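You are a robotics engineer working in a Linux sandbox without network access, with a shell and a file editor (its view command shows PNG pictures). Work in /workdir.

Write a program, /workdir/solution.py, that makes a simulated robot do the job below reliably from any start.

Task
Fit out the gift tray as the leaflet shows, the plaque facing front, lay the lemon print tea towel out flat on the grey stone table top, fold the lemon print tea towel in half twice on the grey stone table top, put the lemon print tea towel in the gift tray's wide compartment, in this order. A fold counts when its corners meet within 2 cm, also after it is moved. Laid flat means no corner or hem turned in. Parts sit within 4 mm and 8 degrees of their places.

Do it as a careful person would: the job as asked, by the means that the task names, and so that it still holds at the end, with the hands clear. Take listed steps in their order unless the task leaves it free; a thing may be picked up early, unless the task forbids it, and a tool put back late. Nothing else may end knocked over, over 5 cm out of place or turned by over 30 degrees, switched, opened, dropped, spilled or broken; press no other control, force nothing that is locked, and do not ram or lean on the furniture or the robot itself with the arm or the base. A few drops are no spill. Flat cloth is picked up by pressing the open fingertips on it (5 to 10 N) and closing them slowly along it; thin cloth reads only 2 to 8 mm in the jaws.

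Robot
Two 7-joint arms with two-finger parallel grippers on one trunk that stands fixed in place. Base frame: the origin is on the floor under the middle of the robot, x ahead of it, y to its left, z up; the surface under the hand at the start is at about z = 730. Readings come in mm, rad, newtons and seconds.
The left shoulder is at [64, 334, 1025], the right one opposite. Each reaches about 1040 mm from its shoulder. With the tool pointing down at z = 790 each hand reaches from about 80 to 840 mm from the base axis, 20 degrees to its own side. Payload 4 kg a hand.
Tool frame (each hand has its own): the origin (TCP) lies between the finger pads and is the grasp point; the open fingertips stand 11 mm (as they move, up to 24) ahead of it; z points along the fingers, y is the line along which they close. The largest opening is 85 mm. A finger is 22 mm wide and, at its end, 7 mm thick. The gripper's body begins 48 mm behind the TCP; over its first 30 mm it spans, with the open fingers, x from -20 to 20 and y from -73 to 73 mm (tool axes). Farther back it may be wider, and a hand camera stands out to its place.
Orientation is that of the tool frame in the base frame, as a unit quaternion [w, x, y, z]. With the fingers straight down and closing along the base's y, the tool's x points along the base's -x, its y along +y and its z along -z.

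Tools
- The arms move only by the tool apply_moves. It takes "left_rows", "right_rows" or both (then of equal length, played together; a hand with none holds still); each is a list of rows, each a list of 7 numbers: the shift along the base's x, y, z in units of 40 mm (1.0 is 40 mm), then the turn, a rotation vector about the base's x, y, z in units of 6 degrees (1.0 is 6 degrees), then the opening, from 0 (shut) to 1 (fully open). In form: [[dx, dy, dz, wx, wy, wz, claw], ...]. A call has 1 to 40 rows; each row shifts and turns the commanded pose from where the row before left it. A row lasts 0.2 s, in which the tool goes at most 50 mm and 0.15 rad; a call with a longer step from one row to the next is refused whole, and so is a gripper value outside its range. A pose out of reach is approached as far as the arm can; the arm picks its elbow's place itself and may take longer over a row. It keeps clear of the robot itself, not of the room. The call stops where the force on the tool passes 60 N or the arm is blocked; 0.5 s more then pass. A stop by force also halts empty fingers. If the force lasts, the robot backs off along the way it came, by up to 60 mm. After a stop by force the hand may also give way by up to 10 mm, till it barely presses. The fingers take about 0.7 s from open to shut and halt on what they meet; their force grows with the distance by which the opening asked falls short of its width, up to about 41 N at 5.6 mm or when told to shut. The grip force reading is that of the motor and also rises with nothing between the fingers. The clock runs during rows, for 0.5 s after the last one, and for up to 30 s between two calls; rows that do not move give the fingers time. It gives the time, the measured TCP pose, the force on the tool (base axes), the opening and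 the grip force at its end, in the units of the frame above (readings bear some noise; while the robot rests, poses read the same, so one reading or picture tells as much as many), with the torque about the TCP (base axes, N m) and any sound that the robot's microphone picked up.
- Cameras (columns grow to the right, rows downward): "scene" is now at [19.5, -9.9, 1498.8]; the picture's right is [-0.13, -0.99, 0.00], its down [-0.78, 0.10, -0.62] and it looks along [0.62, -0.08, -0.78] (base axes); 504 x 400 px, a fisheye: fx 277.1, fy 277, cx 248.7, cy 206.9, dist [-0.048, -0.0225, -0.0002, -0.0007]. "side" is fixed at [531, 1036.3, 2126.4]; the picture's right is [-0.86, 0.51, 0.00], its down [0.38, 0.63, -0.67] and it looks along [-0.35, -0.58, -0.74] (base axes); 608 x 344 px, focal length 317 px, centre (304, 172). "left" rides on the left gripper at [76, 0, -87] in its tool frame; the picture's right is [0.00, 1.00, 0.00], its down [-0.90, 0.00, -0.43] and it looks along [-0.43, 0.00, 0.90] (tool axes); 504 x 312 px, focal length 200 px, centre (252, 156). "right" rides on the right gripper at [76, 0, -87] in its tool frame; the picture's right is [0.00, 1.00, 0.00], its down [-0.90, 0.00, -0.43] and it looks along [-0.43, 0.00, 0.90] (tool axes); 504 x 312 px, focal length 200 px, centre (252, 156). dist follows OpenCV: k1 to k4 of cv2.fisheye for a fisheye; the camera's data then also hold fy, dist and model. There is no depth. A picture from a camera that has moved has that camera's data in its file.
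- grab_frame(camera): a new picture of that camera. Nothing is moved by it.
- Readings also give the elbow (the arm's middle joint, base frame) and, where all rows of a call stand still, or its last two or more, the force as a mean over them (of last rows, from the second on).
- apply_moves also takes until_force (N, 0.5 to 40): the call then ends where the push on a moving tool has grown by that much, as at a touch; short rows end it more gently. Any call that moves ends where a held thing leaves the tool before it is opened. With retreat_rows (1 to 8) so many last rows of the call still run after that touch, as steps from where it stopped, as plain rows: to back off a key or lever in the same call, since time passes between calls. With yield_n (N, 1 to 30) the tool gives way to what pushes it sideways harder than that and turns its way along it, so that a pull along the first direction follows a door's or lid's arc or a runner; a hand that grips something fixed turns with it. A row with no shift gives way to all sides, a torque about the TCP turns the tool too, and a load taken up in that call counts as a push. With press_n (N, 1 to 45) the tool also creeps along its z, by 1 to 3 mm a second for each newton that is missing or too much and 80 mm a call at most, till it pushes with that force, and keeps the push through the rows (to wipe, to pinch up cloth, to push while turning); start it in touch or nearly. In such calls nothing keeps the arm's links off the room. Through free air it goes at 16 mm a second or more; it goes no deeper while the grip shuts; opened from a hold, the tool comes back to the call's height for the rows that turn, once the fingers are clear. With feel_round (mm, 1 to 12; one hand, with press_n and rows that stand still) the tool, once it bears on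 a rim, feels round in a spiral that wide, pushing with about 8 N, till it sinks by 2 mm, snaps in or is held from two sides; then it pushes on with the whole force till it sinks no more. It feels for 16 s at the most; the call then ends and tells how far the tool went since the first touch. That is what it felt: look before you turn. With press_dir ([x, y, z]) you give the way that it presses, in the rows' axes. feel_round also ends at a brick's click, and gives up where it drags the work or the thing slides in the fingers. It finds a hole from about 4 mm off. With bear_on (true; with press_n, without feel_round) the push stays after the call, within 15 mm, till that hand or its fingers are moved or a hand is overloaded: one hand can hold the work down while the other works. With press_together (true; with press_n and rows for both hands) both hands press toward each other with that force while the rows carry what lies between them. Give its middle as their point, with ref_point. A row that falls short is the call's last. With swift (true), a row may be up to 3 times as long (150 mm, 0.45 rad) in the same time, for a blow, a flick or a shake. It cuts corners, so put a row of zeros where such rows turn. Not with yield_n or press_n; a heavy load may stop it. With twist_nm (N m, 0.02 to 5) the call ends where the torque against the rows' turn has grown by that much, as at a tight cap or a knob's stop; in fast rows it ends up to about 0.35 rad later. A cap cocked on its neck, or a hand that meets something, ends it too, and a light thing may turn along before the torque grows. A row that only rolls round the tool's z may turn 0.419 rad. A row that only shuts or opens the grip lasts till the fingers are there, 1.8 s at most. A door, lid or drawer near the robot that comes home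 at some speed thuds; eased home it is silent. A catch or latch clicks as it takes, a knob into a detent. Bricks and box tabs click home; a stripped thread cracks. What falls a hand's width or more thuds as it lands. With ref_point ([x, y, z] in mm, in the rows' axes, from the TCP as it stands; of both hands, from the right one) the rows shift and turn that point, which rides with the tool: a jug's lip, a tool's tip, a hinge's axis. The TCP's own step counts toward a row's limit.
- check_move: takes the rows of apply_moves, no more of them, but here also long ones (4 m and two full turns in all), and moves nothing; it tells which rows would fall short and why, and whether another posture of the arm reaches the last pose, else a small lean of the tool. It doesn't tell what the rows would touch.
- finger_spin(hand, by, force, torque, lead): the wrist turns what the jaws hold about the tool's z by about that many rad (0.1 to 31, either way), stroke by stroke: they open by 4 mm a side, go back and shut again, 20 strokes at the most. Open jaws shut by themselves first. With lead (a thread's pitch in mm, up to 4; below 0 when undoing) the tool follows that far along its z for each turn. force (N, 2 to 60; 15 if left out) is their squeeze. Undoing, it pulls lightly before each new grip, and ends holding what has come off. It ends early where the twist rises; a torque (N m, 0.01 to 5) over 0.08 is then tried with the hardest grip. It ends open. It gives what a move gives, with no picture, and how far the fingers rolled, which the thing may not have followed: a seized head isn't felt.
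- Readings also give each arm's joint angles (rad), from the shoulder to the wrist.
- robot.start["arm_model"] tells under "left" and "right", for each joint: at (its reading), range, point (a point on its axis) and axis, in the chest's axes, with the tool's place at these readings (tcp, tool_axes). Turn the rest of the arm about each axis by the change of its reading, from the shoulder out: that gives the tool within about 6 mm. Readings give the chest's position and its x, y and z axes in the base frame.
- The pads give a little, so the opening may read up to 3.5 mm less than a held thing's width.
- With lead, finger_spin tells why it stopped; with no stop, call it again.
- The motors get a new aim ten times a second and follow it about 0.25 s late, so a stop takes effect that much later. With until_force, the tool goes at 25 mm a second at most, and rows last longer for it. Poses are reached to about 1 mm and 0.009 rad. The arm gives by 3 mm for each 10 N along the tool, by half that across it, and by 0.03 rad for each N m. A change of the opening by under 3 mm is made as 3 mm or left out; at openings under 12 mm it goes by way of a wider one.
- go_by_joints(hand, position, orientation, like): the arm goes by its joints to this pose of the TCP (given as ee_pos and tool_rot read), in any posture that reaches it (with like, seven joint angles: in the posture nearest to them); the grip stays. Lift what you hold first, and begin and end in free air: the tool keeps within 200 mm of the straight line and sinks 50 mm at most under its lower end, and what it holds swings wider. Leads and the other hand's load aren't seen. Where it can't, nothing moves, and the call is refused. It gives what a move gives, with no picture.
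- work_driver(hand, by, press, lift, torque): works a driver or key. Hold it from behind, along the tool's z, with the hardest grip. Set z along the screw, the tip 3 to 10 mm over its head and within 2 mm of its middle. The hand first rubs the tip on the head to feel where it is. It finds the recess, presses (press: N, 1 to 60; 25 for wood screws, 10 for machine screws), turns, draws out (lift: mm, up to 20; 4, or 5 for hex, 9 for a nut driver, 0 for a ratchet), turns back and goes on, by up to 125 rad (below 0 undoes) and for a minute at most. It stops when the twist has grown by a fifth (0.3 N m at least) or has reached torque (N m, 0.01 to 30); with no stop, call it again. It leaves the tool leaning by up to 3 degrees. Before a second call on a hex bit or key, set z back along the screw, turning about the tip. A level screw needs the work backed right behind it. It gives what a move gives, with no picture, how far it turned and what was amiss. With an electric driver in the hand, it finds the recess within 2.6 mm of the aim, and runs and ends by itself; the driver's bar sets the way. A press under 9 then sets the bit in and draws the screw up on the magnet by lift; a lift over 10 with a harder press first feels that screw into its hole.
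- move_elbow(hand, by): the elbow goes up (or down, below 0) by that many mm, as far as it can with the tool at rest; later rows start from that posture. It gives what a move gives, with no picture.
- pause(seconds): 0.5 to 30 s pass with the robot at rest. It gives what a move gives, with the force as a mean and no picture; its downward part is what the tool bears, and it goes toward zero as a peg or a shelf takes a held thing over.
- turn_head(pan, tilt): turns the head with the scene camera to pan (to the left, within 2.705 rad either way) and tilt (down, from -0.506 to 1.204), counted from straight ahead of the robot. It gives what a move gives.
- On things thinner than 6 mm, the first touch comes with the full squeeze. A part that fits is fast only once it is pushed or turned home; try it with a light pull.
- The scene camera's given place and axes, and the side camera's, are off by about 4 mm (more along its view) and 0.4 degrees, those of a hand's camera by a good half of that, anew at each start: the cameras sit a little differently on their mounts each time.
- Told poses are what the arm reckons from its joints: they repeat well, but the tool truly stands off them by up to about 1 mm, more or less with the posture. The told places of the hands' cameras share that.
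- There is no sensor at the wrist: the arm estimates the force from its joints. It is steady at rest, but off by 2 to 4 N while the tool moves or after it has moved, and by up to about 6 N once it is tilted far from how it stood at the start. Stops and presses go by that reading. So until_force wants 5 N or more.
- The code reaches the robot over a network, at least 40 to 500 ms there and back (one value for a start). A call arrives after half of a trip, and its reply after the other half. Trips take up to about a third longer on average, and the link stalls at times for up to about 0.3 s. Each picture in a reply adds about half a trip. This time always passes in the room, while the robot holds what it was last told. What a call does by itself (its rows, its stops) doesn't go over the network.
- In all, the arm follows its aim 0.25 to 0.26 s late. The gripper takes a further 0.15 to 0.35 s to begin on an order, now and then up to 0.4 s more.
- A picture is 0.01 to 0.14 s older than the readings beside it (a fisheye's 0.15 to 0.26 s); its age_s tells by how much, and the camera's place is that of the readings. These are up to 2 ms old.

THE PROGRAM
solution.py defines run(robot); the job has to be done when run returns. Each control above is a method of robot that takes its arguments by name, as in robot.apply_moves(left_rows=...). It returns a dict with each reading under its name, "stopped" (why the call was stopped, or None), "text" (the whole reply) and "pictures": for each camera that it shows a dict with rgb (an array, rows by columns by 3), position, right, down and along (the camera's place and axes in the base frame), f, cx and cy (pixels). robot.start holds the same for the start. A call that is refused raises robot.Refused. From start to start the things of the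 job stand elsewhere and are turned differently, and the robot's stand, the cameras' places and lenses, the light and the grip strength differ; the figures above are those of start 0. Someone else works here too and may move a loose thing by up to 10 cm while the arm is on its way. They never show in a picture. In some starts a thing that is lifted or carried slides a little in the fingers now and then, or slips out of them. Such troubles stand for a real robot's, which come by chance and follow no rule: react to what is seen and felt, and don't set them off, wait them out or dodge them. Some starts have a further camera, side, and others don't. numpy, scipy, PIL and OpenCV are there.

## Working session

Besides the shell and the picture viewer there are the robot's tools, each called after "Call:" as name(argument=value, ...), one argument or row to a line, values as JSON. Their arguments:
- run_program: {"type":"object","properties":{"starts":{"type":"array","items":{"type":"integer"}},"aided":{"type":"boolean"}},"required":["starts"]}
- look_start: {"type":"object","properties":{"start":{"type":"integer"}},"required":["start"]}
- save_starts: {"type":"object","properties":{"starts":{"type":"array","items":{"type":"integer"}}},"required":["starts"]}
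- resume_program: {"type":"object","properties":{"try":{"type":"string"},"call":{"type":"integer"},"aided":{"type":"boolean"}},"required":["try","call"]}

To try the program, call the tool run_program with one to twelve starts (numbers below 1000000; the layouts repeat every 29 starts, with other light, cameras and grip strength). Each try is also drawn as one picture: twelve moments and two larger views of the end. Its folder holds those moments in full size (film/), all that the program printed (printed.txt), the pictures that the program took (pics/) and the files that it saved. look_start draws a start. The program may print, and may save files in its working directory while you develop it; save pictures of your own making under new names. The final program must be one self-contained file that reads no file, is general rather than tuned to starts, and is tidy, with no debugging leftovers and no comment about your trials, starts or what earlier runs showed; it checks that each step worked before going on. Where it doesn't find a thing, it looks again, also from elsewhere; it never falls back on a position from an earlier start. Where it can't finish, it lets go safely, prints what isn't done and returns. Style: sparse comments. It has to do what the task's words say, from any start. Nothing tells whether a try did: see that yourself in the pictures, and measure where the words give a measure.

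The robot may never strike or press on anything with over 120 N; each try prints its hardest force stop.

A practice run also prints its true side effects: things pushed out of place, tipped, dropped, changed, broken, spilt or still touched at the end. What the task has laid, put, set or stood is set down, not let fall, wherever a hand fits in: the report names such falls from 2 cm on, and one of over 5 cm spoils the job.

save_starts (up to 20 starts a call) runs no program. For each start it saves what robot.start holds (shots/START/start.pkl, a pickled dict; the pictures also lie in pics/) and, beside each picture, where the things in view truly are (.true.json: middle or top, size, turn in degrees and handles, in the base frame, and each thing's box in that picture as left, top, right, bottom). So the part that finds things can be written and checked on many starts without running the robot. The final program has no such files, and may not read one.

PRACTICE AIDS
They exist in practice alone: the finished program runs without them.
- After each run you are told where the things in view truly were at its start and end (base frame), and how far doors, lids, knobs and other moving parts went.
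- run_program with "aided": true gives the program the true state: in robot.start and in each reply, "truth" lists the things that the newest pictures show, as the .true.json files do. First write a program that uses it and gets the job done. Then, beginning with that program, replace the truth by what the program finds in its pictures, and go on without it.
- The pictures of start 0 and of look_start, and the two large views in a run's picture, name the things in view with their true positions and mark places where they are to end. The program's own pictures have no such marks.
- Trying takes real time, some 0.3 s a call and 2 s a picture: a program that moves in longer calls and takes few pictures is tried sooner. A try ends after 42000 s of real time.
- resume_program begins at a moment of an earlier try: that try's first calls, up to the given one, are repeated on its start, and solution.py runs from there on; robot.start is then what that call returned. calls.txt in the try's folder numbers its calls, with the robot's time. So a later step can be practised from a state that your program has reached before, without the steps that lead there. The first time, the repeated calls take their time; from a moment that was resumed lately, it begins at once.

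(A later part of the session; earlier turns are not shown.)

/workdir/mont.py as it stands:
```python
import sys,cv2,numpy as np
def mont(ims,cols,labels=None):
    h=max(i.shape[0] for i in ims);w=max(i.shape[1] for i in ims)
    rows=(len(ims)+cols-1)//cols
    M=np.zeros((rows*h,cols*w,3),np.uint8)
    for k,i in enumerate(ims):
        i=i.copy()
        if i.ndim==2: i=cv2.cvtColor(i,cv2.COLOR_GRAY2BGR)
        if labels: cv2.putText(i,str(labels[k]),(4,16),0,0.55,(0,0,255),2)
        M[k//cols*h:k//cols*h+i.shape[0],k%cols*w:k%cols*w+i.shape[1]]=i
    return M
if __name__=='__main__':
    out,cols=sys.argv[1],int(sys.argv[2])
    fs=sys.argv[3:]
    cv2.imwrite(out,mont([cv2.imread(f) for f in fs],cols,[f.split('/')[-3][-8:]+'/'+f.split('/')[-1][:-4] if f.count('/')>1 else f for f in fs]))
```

View /workdir/v/a.png

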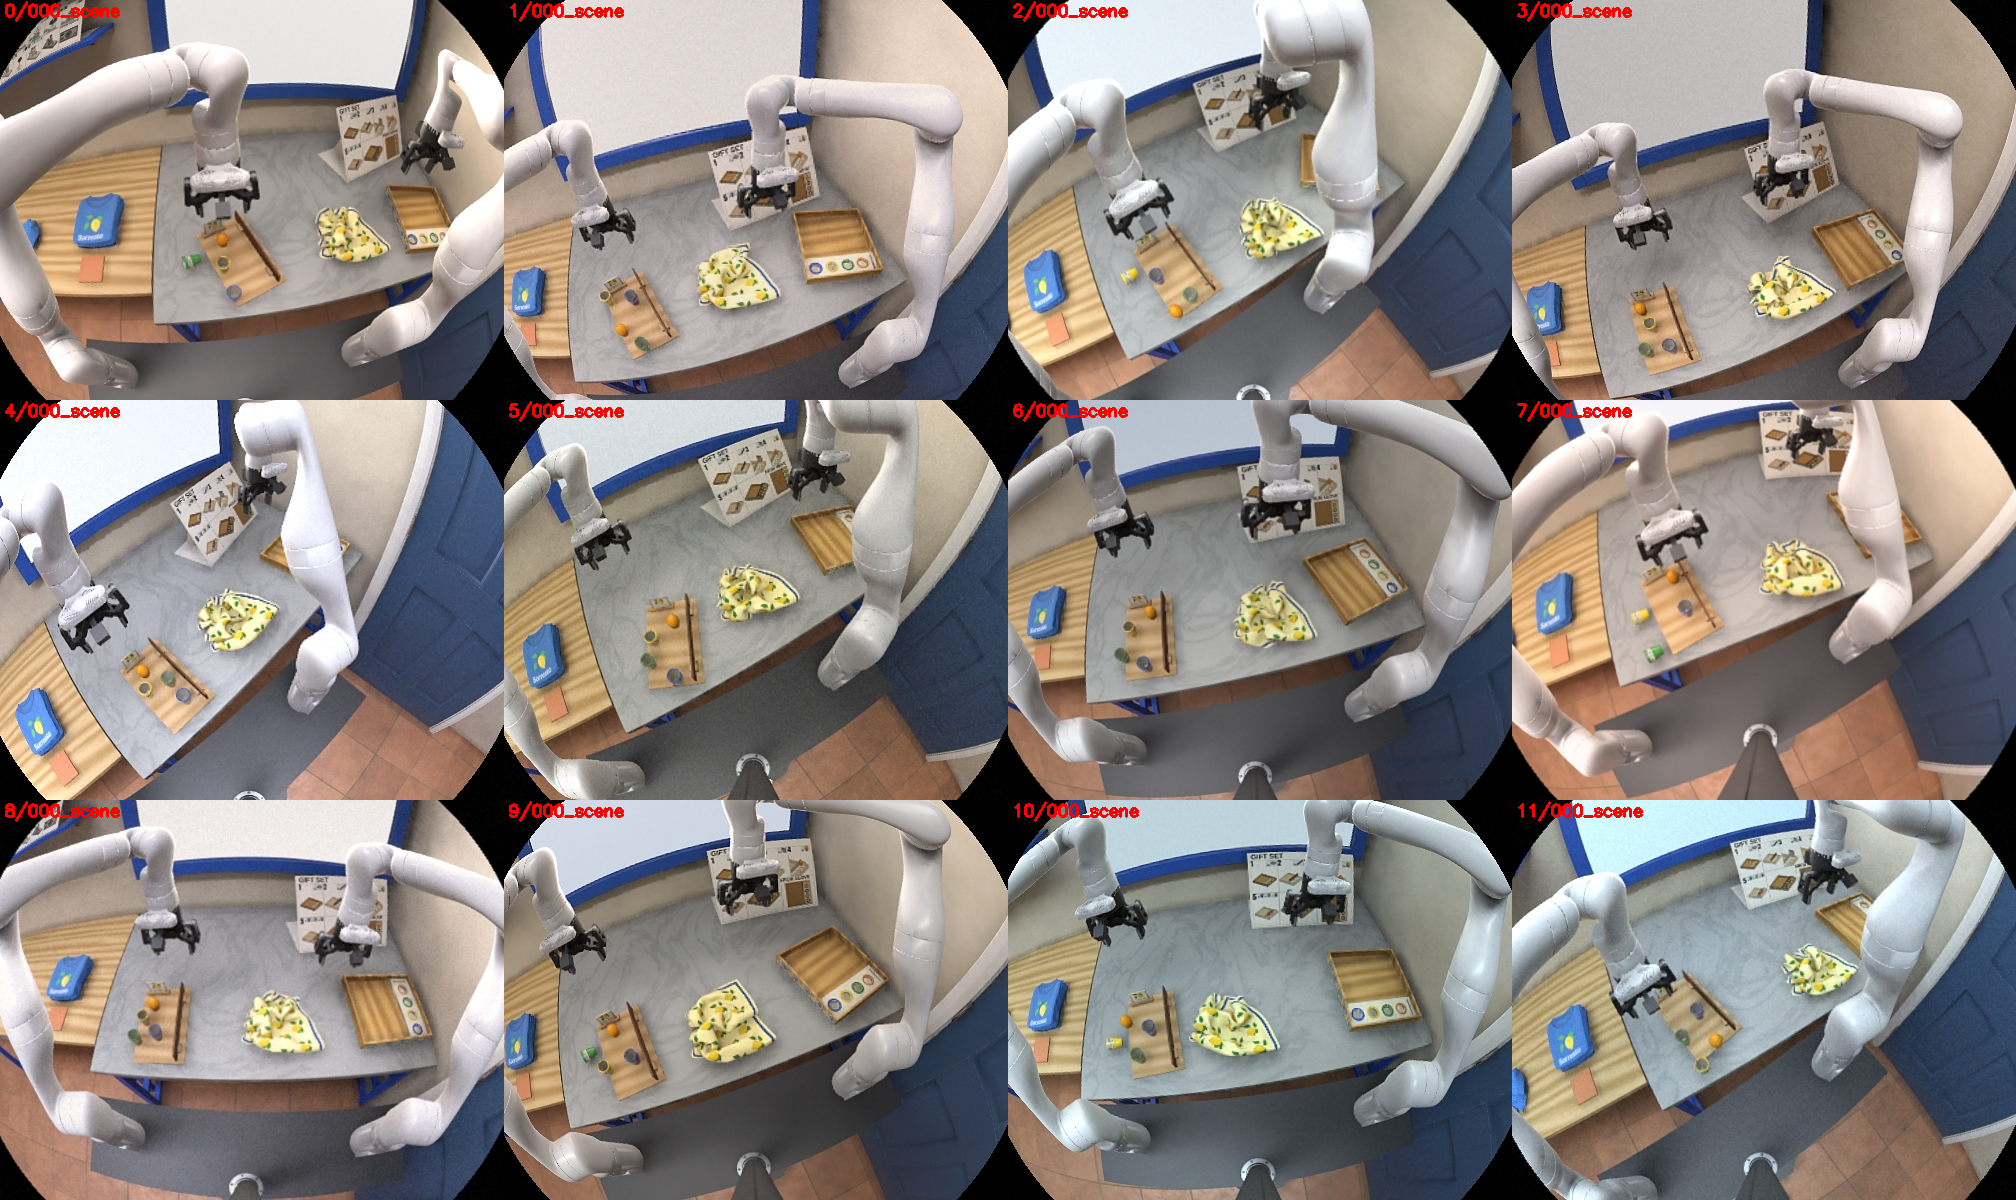

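```bash
cd /workdir; cat > truth.py <<'E'
import json,glob,pickle,os
def truth(s):
    th={}
    for f in glob.glob(f'shots/{s}/pics/*.true.json'):
        for t in json.load(open(f))['things']: th[t['name']]=t
    return th
def start(s): return pickle.load(open(f'shots/{s}/start.pkl','rb'))
E
python3 - <<'E'
from truth import *
import numpy as np
names=set()
for s in range(29):
    t=truth(s); names|=set(t)
    f=lambda n:(lambda x:"(%d,%d,%d)"%(*(x.get('centre') or x.get('top'))[:2],x['yaw']))(t[n]) if n in t else '-'
    ly=[n[0]+"(%d,%d,%d)"%(*t[n]['centre'][:2],t[n]['yaw']) for n in t if t[n].get('tilt',0)>5]
    print(s,'side' in start(s)['pictures'],'tab',f('grey stone table top'),'tray',f('wooden gift tray'),'board',f('cup board'),'leaf',f('gift tray leaflet'),'tow',t['lemon print tea towel']['centre'][:2],ly)
print(names)
for n in names:
    print(n,{tuple(truth(s)[n].get('size',[])) for s in range(29) if n in truth(s)})
E
```

```text
0 True tab (635,-362,91) tray (465,-780,173) board (420,-42,-68) leaf - tow [443.0, -405.0] ['g(416,103,-119)']
1 True tab (637,-68,93) tray (509,-490,166) board (440,233,-71) leaf (826,-336,-80) tow [486.0, -84.0] []
2 True tab (584,-386,86) tray (390,-768,-135) board (392,-44,-88) leaf - tow [326.0, -365.0] ['y(449,90,-6)']
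3 True tab (636,-174,95) tray (456,-607,-91) board (395,150,-85) leaf (851,-500,-74) tow [406.0, -251.0] []
4 True tab (620,-394,94) tray (434,-818,-79) board (377,-64,-86) leaf (805,-650,-71) tow [402.0, -366.0] []
5 True tab (611,-296,92) tray (465,-684,-99) board (380,30,-110) leaf - tow [415.0, -247.0] []
6 True tab (631,-101,91) tray (484,-496,-77) board (417,239,-91) leaf - tow [403.0, -143.0] []
7 True tab (597,-311,85) tray (403,-730,-7) board (407,41,-85) leaf (801,-682,-107) tow [341.0, -320.0] ['y(416,167,-135)', 'g(287,165,-33)']
8 True tab (663,-63,92) tray (508,-489,-85) board (433,285,-87) leaf - tow [445.0, -79.0] []
9 True tab (592,-65,90) tray (415,-481,-166) board (387,246,-83) leaf - tow [351.0, -58.0] ['g(413,383,-165)']
10 True tab (596,-42,92) tray (459,-477,179) board (392,270,-83) leaf (878,-308,-91) tow [386.0, 33.0] ['y(362,402,7)']
11 True tab (582,-498,85) tray (388,-876,-94) board (435,-111,-84) leaf - tow [332.0, -526.0] []
12 True tab (632,-307,94) tray (480,-716,-71) board (399,23,-86) leaf (815,-567,-85) tow [375.0, -316.0] ['c(470,145,177)']
13 True tab (632,-22,95) tray (502,-428,-92) board (380,308,-75) leaf (890,-357,-90) tow [461.0, -44.0] []
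14 True tab (603,-227,90) tray (392,-631,-84) board (406,136,-90) leaf (832,-499,-82) tow [369.0, -204.0] []
15 True tab (605,-354,85) tray (382,-733,-105) board (436,-22,-111) leaf (760,-667,-92) tow [326.0, -336.0] ['y(345,147,163)', 'g(454,111,-25)']
16 True tab (608,-237,90) tray (490,-655,171) board (423,115,-68) leaf (834,-484,-83) tow [367.0, -204.0] []
17 True tab (588,-281,88) tray (403,-695,-88) board (390,62,-93) leaf (739,-540,-98) tow [352.0, -285.0] ['y(334,200,-18)']
18 True tab (624,-113,94) tray (535,-527,-82) board (392,218,-86) leaf (832,-382,-95) tow [386.0, -83.0] ['b(256,333,1)', 'c(503,349,-158)']
19 True tab (641,-360,96) tray (503,-769,-95) board (388,-19,-74) leaf - tow [387.0, -381.0] ['g(306,82,-153)']
20 True tab (597,-312,88) tray (378,-712,-88) board (439,25,-74) leaf - tow [346.0, -298.0] []
21 True tab (610,-61,88) tray (433,-463,-12) board (413,278,-95) leaf (810,-354,-90) tow [382.0, -77.0] ['g(292,419,-179)']
22 True tab (593,-425,85) tray (379,-824,-98) board (408,-61,-94) leaf (792,-778,-96) tow [369.0, -438.0] []
23 True tab (640,-45,95) tray (583,-475,-81) board (402,269,-90) leaf - tow [499.0, -72.0] []
24 True tab (619,-378,94) tray (415,-796,-90) board (385,-49,-86) leaf (815,-593,-90) tow [344.0, -372.0] ['b(447,84,145)', 'y(363,83,-161)']
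25 True tab (644,-335,97) tray (530,-739,-81) board (376,-34,-76) leaf - tow [369.0, -321.0] ['y(355,87,173)']
26 True tab (579,-449,87) tray (392,-834,-88) board (383,-71,-77) leaf (764,-756,-100) tow [376.0, -494.0] []
27 True tab (630,-94,92) tray (490,-525,-90) board (408,236,-94) leaf (868,-356,-101) tow [437.0, -141.0] ['y(385,365,-2)']
28 True tab (608,-48,88) tray (455,-429,-105) board (408,303,-92) leaf - tow [381.0, 36.0] ['g(344,431,-172)']
{'green gift cup', "gift tray's wide compartment", 'gift tray leaflet', 'yellow gift cup', 'lemon print tea towel', 'citrus candle', 'wooden gift tray', 'tray divider', 'blue gift cup', 'cup board', 'grey stone table top', 'gift plaque'}
green gift cup {(41.0, 40.0, 52.0)}
gift tray's wide compartment {(190.0, 256.0)}
gift tray leaflet {(420.0, 193.0, 265.0)}
yellow gift cup {(41.0, 40.0, 52.0)}
lemon print tea towel {()}
citrus candle {(39.0, 39.0, 53.0)}
wooden gift tray {(300.0, 276.0, 36.0)}
tray divider {(6.0, 266.0, 46.0)}
blue gift cup {(41.0, 40.0, 52.0)}
cup board {(170.0, 280.0, 20.0)}
grey stone table top {(1180.0, 780.0)}
gift plaque {(60.0, 4.0, 60.0)}
```

```bash
cd /workdir; python3 mont.py v/a.png 4 $(for i in 1 2 3 4 5 6 7 8 9 10 11 12 13 14 15 16; do echo shots/$i/pics/000_right.png; done)
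```

```text
(no output)
```

View /workdir/v/a.png

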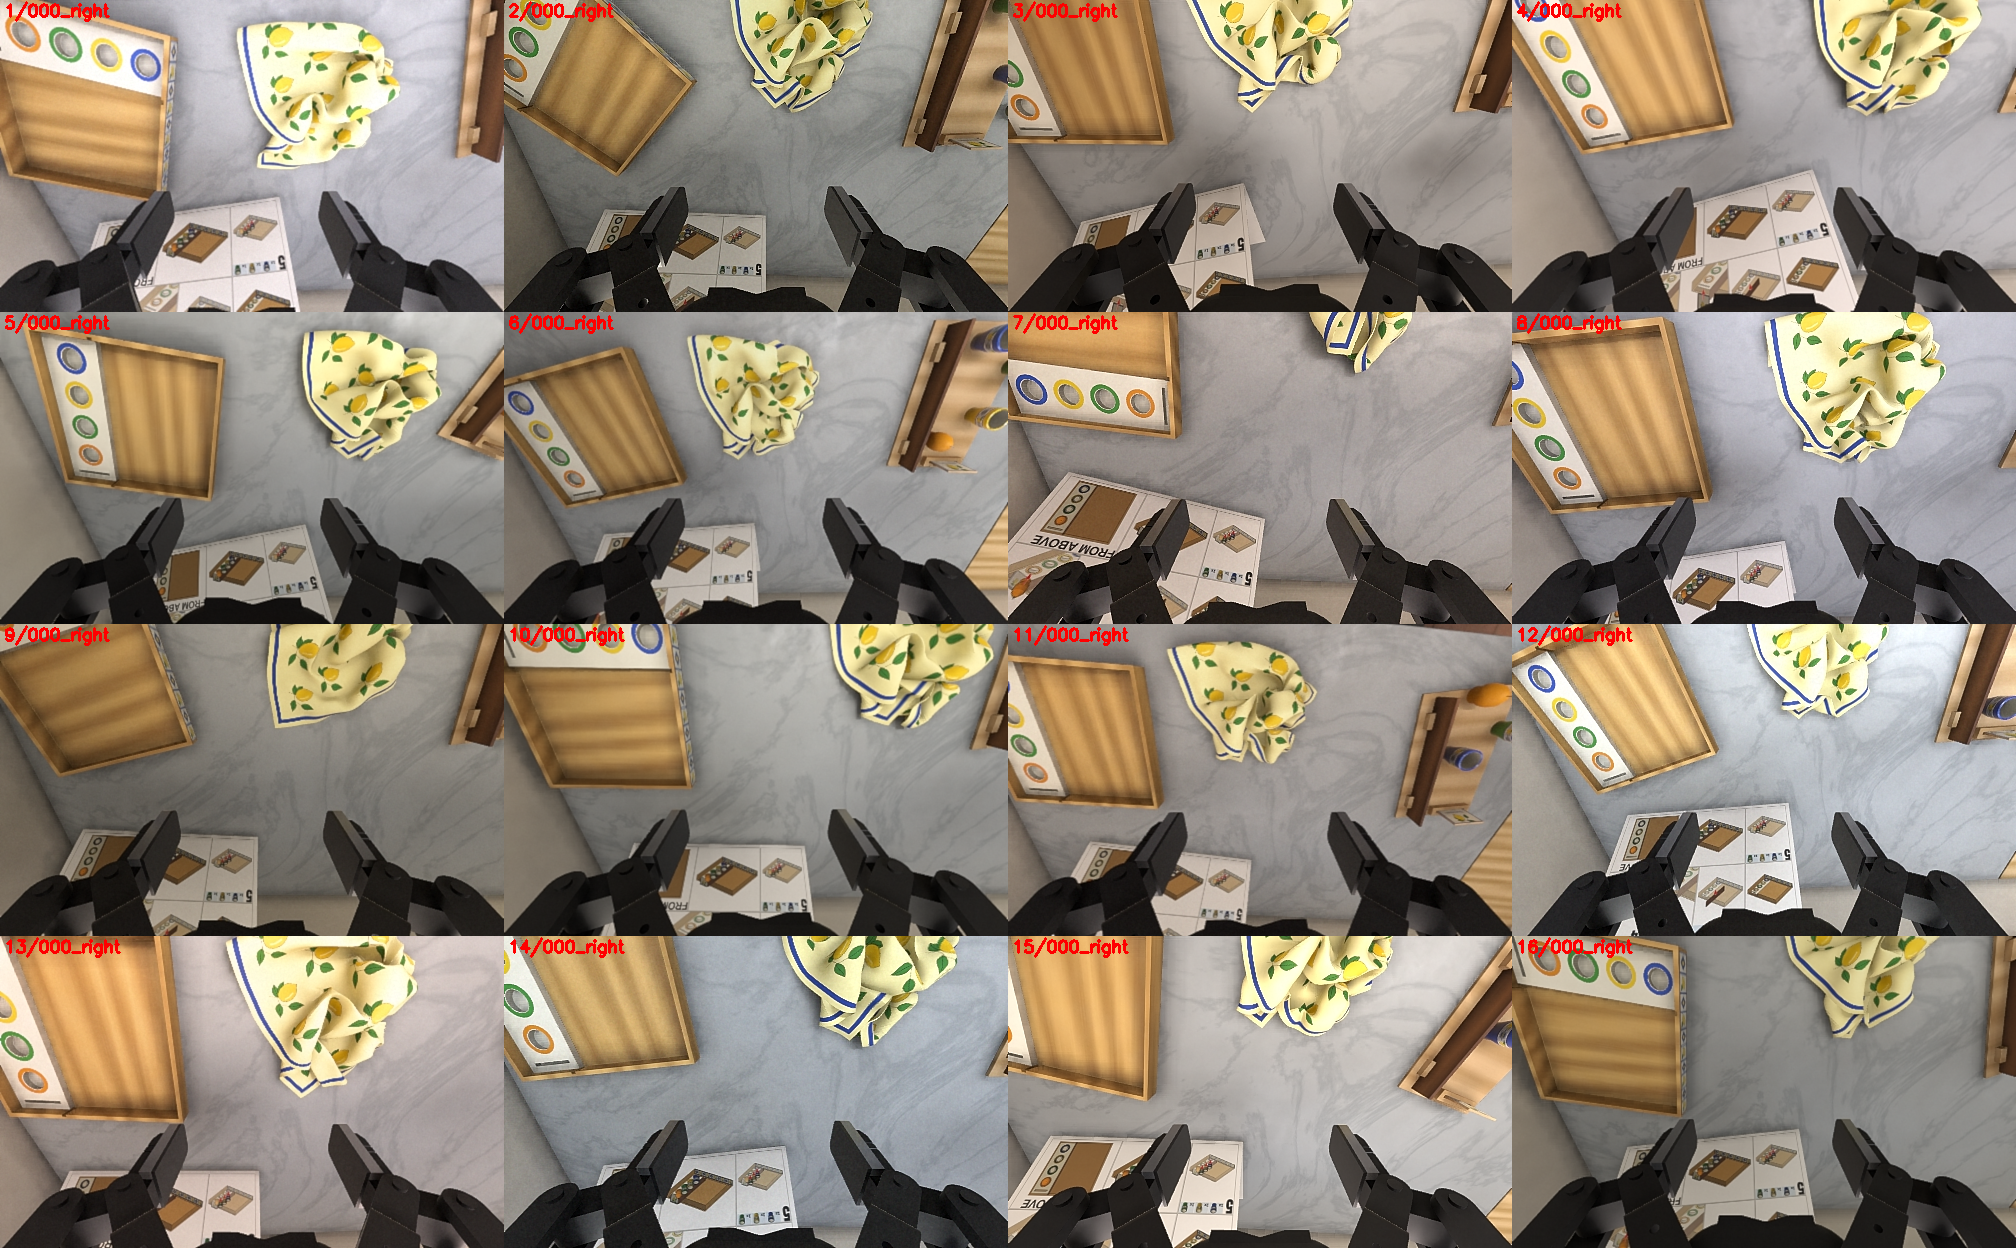

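```bash
cd /workdir; cat > base0.py <<'E'
import numpy as np, cv2, pickle
from scipy.spatial.transform import Rotation as Rot

def quat2R(q): return Rot.from_quat([q[1],q[2],q[3],q[0]]).as_matrix()
DOWN=np.diag([-1.,1,-1])
def Rz(a): return Rot.from_euler('z',a,degrees=True).as_matrix()
def Ry(a): return Rot.from_euler('y',a,degrees=True).as_matrix()
def Rx(a): return Rot.from_euler('x',a,degrees=True).as_matrix()
CAM=np.array([76.,0,-87])
class B:
    def __init__(s,robot):
        s.r=robot; s.last=robot.start; s.claw={h:min(1,robot.start[h+'_gripper_width']/85) for h in('left','right')}
    def pos(s,h): return np.array(s.last[h+'_ee_pos'])
    def rot(s,h): return quat2R(s.last[h+'_tool_rot'])
    def rows(s,h,p,R,claw,v=45,w=0.14,n=None):
        d=np.array(p)-s.pos(h); rv=Rot.from_matrix(R@s.rot(h).T).as_rotvec()
        n=n or int(max(1,np.ceil(np.linalg.norm(d)/v),np.ceil(np.linalg.norm(rv)/w)))
        return [[*(d/n/40),*(np.degrees(rv)/n/6),claw]]*n
    def go(s,h,p=None,R=None,claw=None,v=45,w=0.14,**kw):
        if p is None: p=s.pos(h)
        if R is None: R=s.rot(h)
        if claw is not None: s.claw[h]=claw
        rows=s.rows(h,p,R,s.claw[h],v,w)
        for i in range(0,len(rows),40):
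            s.last=s.r.apply_moves(**{h+'_rows':[[float(x) for x in r] for r in rows[i:i+40]]},**kw)
            if s.last['stopped']: print('stopped',s.last['stopped']); break
        return s.last
    def pic(s,c):
        o=s.r.grab_frame(camera=c); return o['pictures'][c]
E
cat base0.py > solution.py; cat >> solution.py <<'E'
def run(robot):
    b=B(robot)
    th={t['name']:t for t in robot.start['truth']}
    print(th.keys())
    L=np.array([826,-336,863.])
    yaw=10
    for k,(dist,pitch,dy,dz) in enumerate([(270,55,0,0),(170,55,100,50),(170,55,-100,50),(170,50,100,-50),(170,50,-100,-50)]):
        R=Rz(yaw)@Ry(-(pitch-25.4+10))@DOWN
        al=R@np.array([-0.43,0,0.903])
        c=L+Rz(yaw)@np.array([0,dy,dz])-al*dist
        o=b.go('right',c-R@CAM,R)
        if k==0: print(o['text'], list(o.keys()), list(o['pictures']))
        b.pic('right')
    T=np.array(th['wooden gift tray']['centre'])
    b.go('right',[450,-400,950],DOWN)
    for dx,z in [(0,220),(-90,150)]:
        R=Ry(25.4)@DOWN
        c=T+[dx,0,z]
        b.go('right',c-R@CAM,R); b.pic('right')
    for yaw,c in [(0,[400,-400,900]),(-45,[400,-400,900])]:
        b.go('right',c,Rz(yaw)@DOWN); b.pic('right')
    T=np.array(th['cup board']['centre'])
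    for yaw,dx,z,tilt in [(0,0,250,25.4),(0,-160,200,0),(90,0,200,0),(-90,0,200,0)]:
        R=Rz(yaw)@Ry(tilt)@DOWN
        c=T+[dx,-yaw/90*120,z]
        b.go('left',c-R@CAM,R); b.pic('left')
    o=robot.check_move(right_rows=[[20,0,0,0,0,0,1]])
    print(o)
E
```

```text
(no output)
```

Call:
run_program(
  starts=[1],
  aided=true,
)

```text
start 1: the program ran to its end; ended at 36 s after 28 calls; force stops 0; side effects: none; picture: runs/003_start1/film.png
truly, at the start (base frame, mm): wooden gift tray middle [509.0, -490.0, 748.0], turned 166.0 degrees; tray divider middle [460.0, 176.0, 761.0], turned -71.0 degrees; blue gift cup middle [479.0, 233.0, 764.0], turned 126.0 degrees; yellow gift cup middle [493.0, 328.0, 764.0], turned -86.0 degrees; green gift cup middle [313.0, 215.0, 764.0], turned -147.0 degrees; citrus candle middle [374.0, 284.0, 764.0], turned -24.0 degrees; gift plaque middle [546.0, 300.0, 768.0], turned -71.0 degrees; lemon print tea towel middle [486.0, -84.0, 749.0], its own corners [[571.0, -56.0, 731.0], [427.0, 23.0, 731.0], [437.0, -220.0, 731.0], [622.0, -195.0, 732.0]], 34% lying open; grey stone table top top [637.0, -68.0, 730.0], turned 93.0 degrees; gift tray's wide compartment top [554.0, -501.0, 736.0], turned 166.0 degrees; cup board middle [440.0, 233.0, 740.0], turned -71.0 degrees; gift tray leaflet middle [826.0, -336.0, 863.0], turned -80.0 degrees
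truly, at the end (base frame, mm): wooden gift tray middle [509.0, -490.0, 748.0], turned 166.0 degrees; tray divider middle [460.0, 176.0, 761.0], turned -71.0 degrees; blue gift cup middle [479.0, 233.0, 764.0], turned 126.0 degrees; yellow gift cup middle [493.0, 328.0, 764.0], turned -86.0 degrees; green gift cup middle [313.0, 215.0, 764.0], turned -147.0 degrees; citrus candle middle [374.0, 284.0, 764.0], turned -24.0 degrees; gift plaque middle [546.0, 300.0, 768.0], turned -71.0 degrees; lemon print tea towel middle [486.0, -84.0, 749.0], its own corners [[571.0, -56.0, 731.0], [427.0, 23.0, 731.0], [437.0, -220.0, 731.0], [622.0, -195.0, 732.0]], 34% lying open; grey stone table top top [637.0, -68.0, 730.0], turned 93.0 degrees; gift tray's wide compartment top [554.0, -501.0, 736.0], turned 166.0 degrees; cup board middle [440.0, 233.0, 740.0], turned -71.0 degrees; gift tray leaflet middle [826.0, -335.0, 863.0], turned -80.0 degrees
sp_force', 'right_joint angles', 'right_elbow', "right joints allow a turn about the tool's z of", 'chest position', 'chest axes', 'head pan, tilt', 'truth', 'pictures'] []
stopped stopped in row 4 (right hand): the arm was blocked; the commanded pose is now the measured one
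{'stopped': None, 'text': 'right hand would fall short: row 1 (row 1: joint 4 at its end (1 is at the shoulder); short by 430.0 mm and 0.0 rad; no clear posture reaches the last pose from here)', 'right hand would fall short': 'row 1 (row 1: joint 4 at its end (1 is at the shoulder); short by 430.0 mm and 0.0 rad; no clear posture reaches the last pose from here)', 'truth': [{'name': 'wooden gift tray', 'centre': [509.0, -490.0, 748.0], 'size': [300.0, 276.0, 36.0], 'yaw': 166.0, 'tilt': 0, 'foot_top_z': [730.0, 766.0]}, {'name': 'tray divider', 'centre': [460.0, 176.0, 761.0], 'size': [6.0, 266.0, 46.0], 'yaw': -71.0, 'tilt': 0, 'foot_top_z': [738.0, 784.0]}, {'name': 'blue gift cup', 'centre': [479.0, 233.0, 764.0], 'size': [41.0, 40.0, 52.0], 'yaw': 126.0, 'tilt': 0, 'foot_top_z': [738.0, 790.0]}, {'name': 'yellow gift cup', 'centre': [493.0, 328.0, 764.0], 'size': [41.0, 40.0, 52.0], 'yaw': -86.0, 'tilt': 0, 'foot_top_z': [738.0, 790.0]}, {'name': 'green gift cup', 'centre': [313.0, 215.0, 764.0], 'size': [41.0, 40.0, 52.0], 'yaw': -147.0, 'tilt': 0, 'foot_top_z': [738.0, 790.0]}, {'name': 'citrus candle', 'centre': [374.0, 284.0, 764.0], 'size': [39.0, 39.0, 53.0], 'yaw': -24.0, 'tilt': 0, 'foot_top_z': [738.0, 791.0]}, {'name': 'gift plaque', 'centre': [546.0, 300.0, 768.0], 'size': [60.0, 4.0, 60.0], 'yaw': -71.0, 'tilt': 0, 'foot_top_z': [738.0, 798.0]}, {'name': 'lemon print tea towel', 'centre': [486.0, -84.0, 749.0], 'corners': [[427.0, 23.0, 731.0], [383.0, -227.0, 731.0], [622.0, -195.0, 732.0], [565.0, 2.0, 748.0]], 'top_z': 798.0, 'own_corners': [[571.0, -56.0, 731.0], [427.0, 23.0, 731.0], [437.0, -220.0, 731.0], [622.0, -195.0, 732.0]], 'lies_open': 0.34}, {'name': 'grey stone table top', 'top': [637.0, -68.0, 730.0], 'size': [1180.0, 780.0], 'yaw': 93.0},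 {'name': "gift tray's wide compartment", 'top': [554.0, -501.0, 736.0], 'size': [190.0, 256.0], 'yaw': 166.0}, {'name': 'cup board', 'centre': [440.0, 233.0, 740.0], 'size': [170.0, 280.0, 20.0], 'yaw': -71.0, 'tilt': 0, 'foot_top_z': [730.0, 750.0]}, {'name': 'gift tray leaflet', 'centre': [826.0, -335.0, 863.0], 'size': [420.0, 193.0, 265.0], 'yaw': -80.0, 'tilt': 0, 'foot_top_z': [730.0, 995.0]}], 'pictures': {}}
```

```bash
cd /workdir; ls runs/003_start1 runs/003_start1/pics; cat runs/003_start1/calls.txt; head -30 runs/003_start1/printed.txt | cut -c1-600; python3 mont.py v/a.png 3 runs/003_start1/pics/0*_{right,left}.png
```

```text
runs/003_start1:
calls.txt
film
film.png
pics
printed.txt
solution.py

runs/003_start1/pics:
000_left.json
000_left.png
000_right.json
000_right.png
000_scene.json
000_scene.png
000_side.json
000_side.png
002_right.json
002_right.png
004_right.json
004_right.png
007_right.json
007_right.png
009_right.json
009_right.png
012_right.json
012_right.png
016_right.json
016_right.png
018_right.json
018_right.png
020_right.json
020_right.png
023_right.json
023_right.png
025_left.json
025_left.png
027_left.json
027_left.png
030_left.json
030_left.png
033_left.json
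033_left.png
1 1.9 s apply_moves
2 2.1 s grab_frame
3 3.8 s apply_moves
4 4.1 s grab_frame
5 6.0 s apply_moves
6 6.2 s grab_frame
7 8.8 s apply_moves
8 9.1 s grab_frame
9 11.0 s apply_moves
10 11.2 s grab_frame
11 13.9 s apply_moves
12 16.3 s apply_moves
13 16.5 s grab_frame
14 18.0 s apply_moves
15 18.3 s grab_frame
16 20.0 s apply_moves
17 20.3 s grab_frame
18 22.4 s apply_moves
19 22.6 s grab_frame
20 24.3 s apply_moves
21 24.5 s grab_frame
22 26.4 s apply_moves
23 26.7 s grab_frame
24 30.0 s apply_moves
25 30.2 s grab_frame
26 35.7 s apply_moves
27 36.0 s grab_frame
28 36.4 s check_move
dict_keys(['wooden gift tray', 'tray divider', 'blue gift cup', 'yellow gift cup', 'green gift cup', 'citrus candle', 'gift plaque', 'lemon print tea towel', 'grey stone table top', "gift tray's wide compartment", 'cup board', 'gift tray leaflet'])
time: 1.9
left_ee_pos: [507.5, 194.4, 1006.3]
left_tool_rot: [0.0, 0.0, 1.0, 0.0]
left_contact_force: [0.4, -0.3, -0.7]
left_moment: [-0.15, 0.13, 0.02]
left_gripper_width: 85.0
left_grasp_force: 0.1
left_joint angles: [-0.178, 0.518, -0.757, 1.449, 0.36, 1.316, 2.536]
left_elbow: [260.0, 373.0, 1393.1]
right_ee_pos: [696.9, -358.6, 957.8]
right_tool_rot: [0.334, -0.082, 0.938, 0.03]
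right_contact_force: [0.5, 0.0, 2.2]
right_moment: [-0.13, 0.28, -0.4]
right_gripper_width: 85.0
right_grasp_force: 0.1
right_joint angles: [-0.737, 0.719, -0.967, 1.717, 1.084, 0.438, 2.541]
right_elbow: [257.0, -519.1, 1344.9]
right joints allow a turn about the tool's z of: [6.283, -0.698]
chest position: [-0.1, -0.1, 1024.9]
chest axes: [[1.0, 0.0, 0.0], [0.0, 1.0, 0.0], [0.0, 0.0, 1.0]]
head pan, tilt: [-0.309, 0.771] ['stopped', 'text', 'time', 'left_ee_pos', 'left_tool_rot', 'left_contact_force', 'left_moment', 'left_gripper_width', 'left_grasp_force', 'left_joint angles', 'left_elbow', 'right_ee_pos', 'right_tool_rot', 'right_contact_force', 'right_moment', 'right_gripper_width', 'right_grasp_force', 'right_joint angles', 'right_elbow', "right joints allow a turn about the tool's z of", 'chest position', 'chest axes', 'head pan, tilt', 'truth', 'pictures'] []
stopped stopped in row 4 (right hand): the arm was blocked; the commanded pose is now the measured one
{'stopped': None, 'text': 'right hand would fall short: row 1 (row 1: joint 4 at its end (1 is at the shoulder); short by 430.0 mm and 0.0 rad; no clear posture reaches the last pose from here)', 'right hand would fall short': 'row 1 (row 1: joint 4 at its end (1 is at the shoulder); short by 430.0 mm and 0.0 rad; no clear posture reaches the last pose from here)', 'truth': [{'name': 'wooden gift tray', 'centre': [509.0, -490.0, 748.0], 'size': [300.0, 276.0, 36.0], 'yaw': 166.0, 'tilt': 0, 'foot_top_z': [730.0, 766.0]}, {'name': 'tray divider', 'centre': [460.0, 176.0, 761.0], 'size': [6.0, 2
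```

View /workdir/v/a.png

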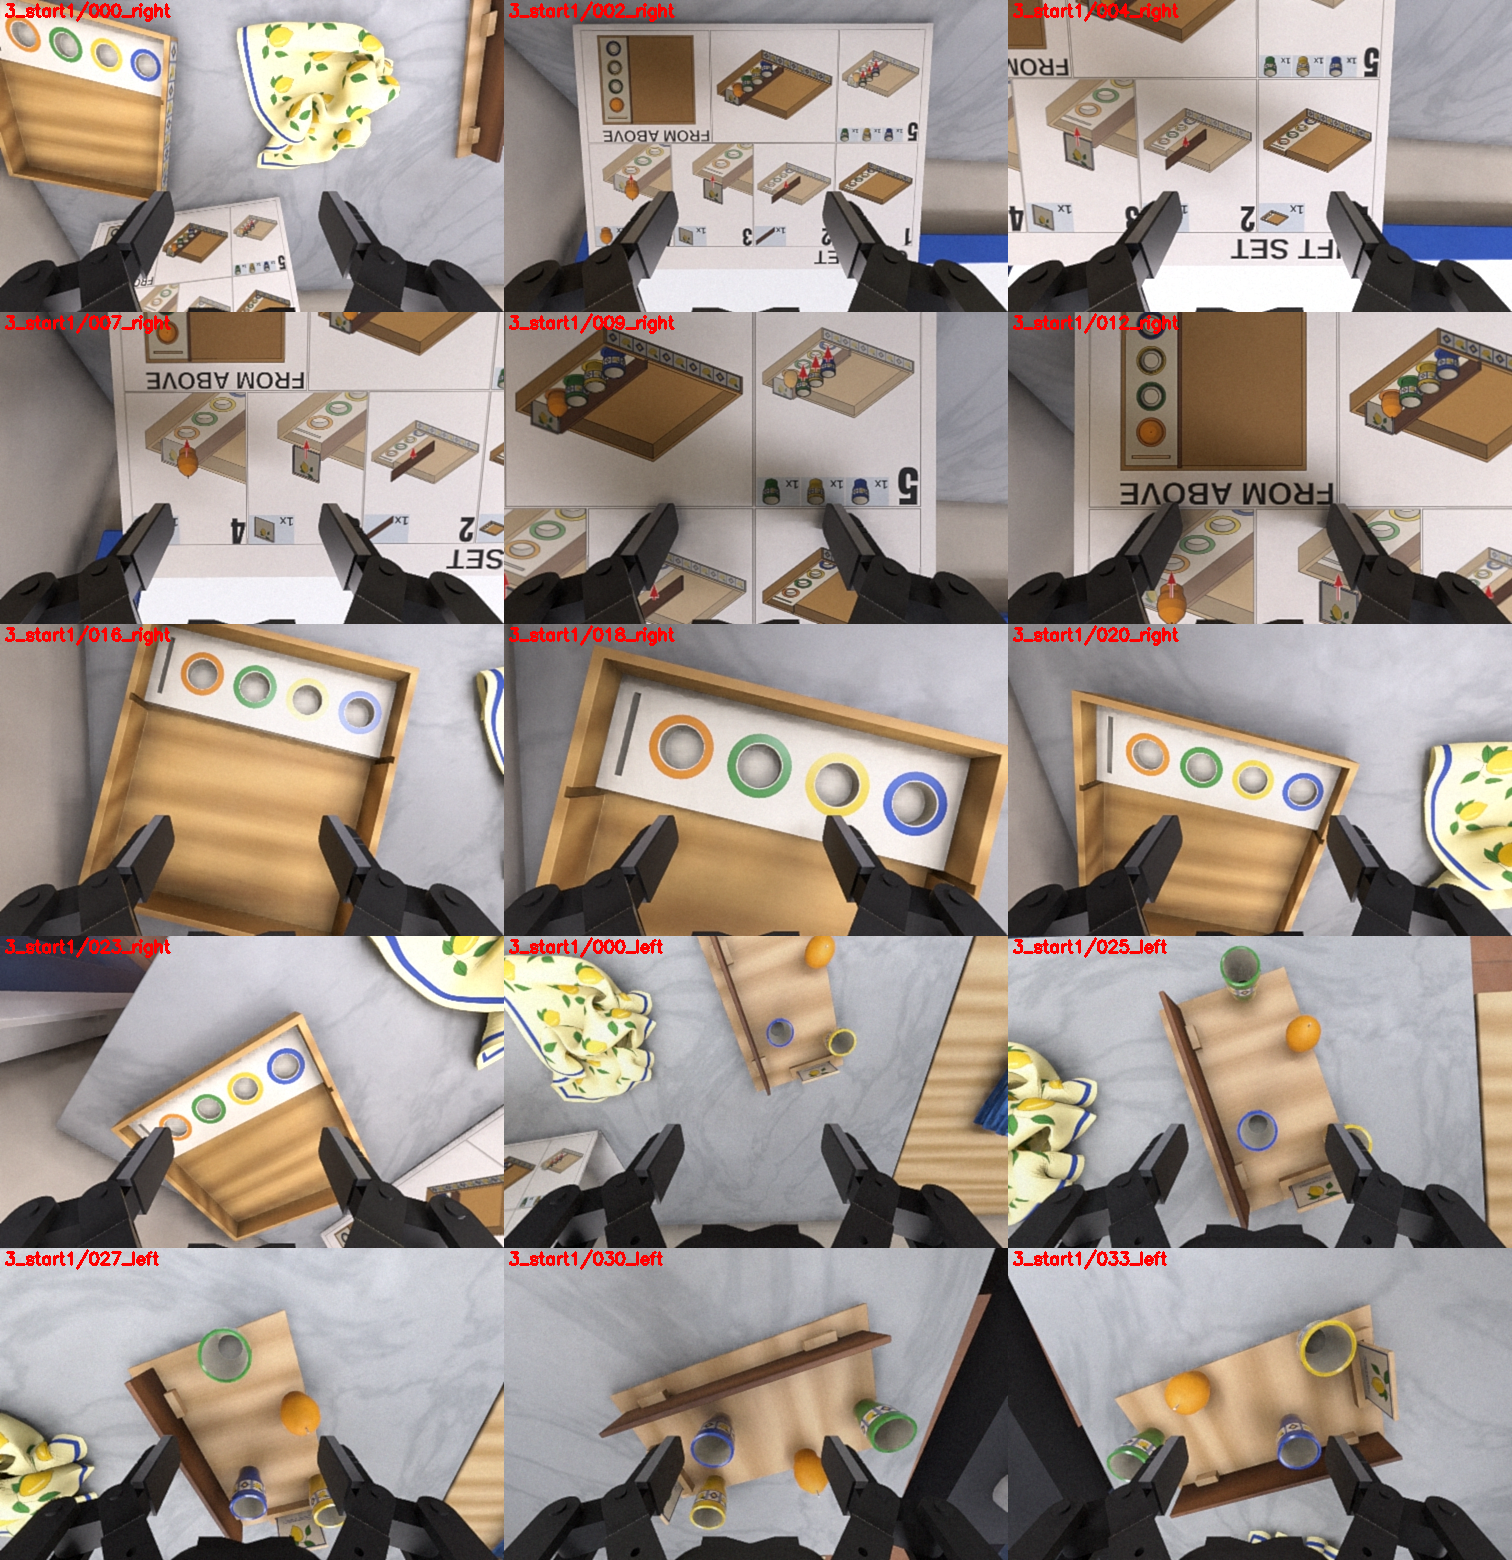

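```bash
cd /workdir; python3 - <<'E'
import cv2
from mont import mont
ims=[cv2.resize(cv2.rotate(cv2.imread(f'runs/003_start1/pics/{n}_right.png'),cv2.ROTATE_180),None,fx=2,fy=2,interpolation=cv2.INTER_CUBIC) for n in ['004','007','009','012']]
cv2.imwrite('v/a.png',mont(ims,2))
ims=[cv2.resize(cv2.imread(f'runs/003_start1/pics/{n}.png'),None,fx=2,fy=2,interpolation=cv2.INTER_CUBIC) for n in ['018_right','027_left','030_left','033_left']]
cv2.imwrite('v/b.png',mont(ims,2))
E
```

```text
(no output)
```

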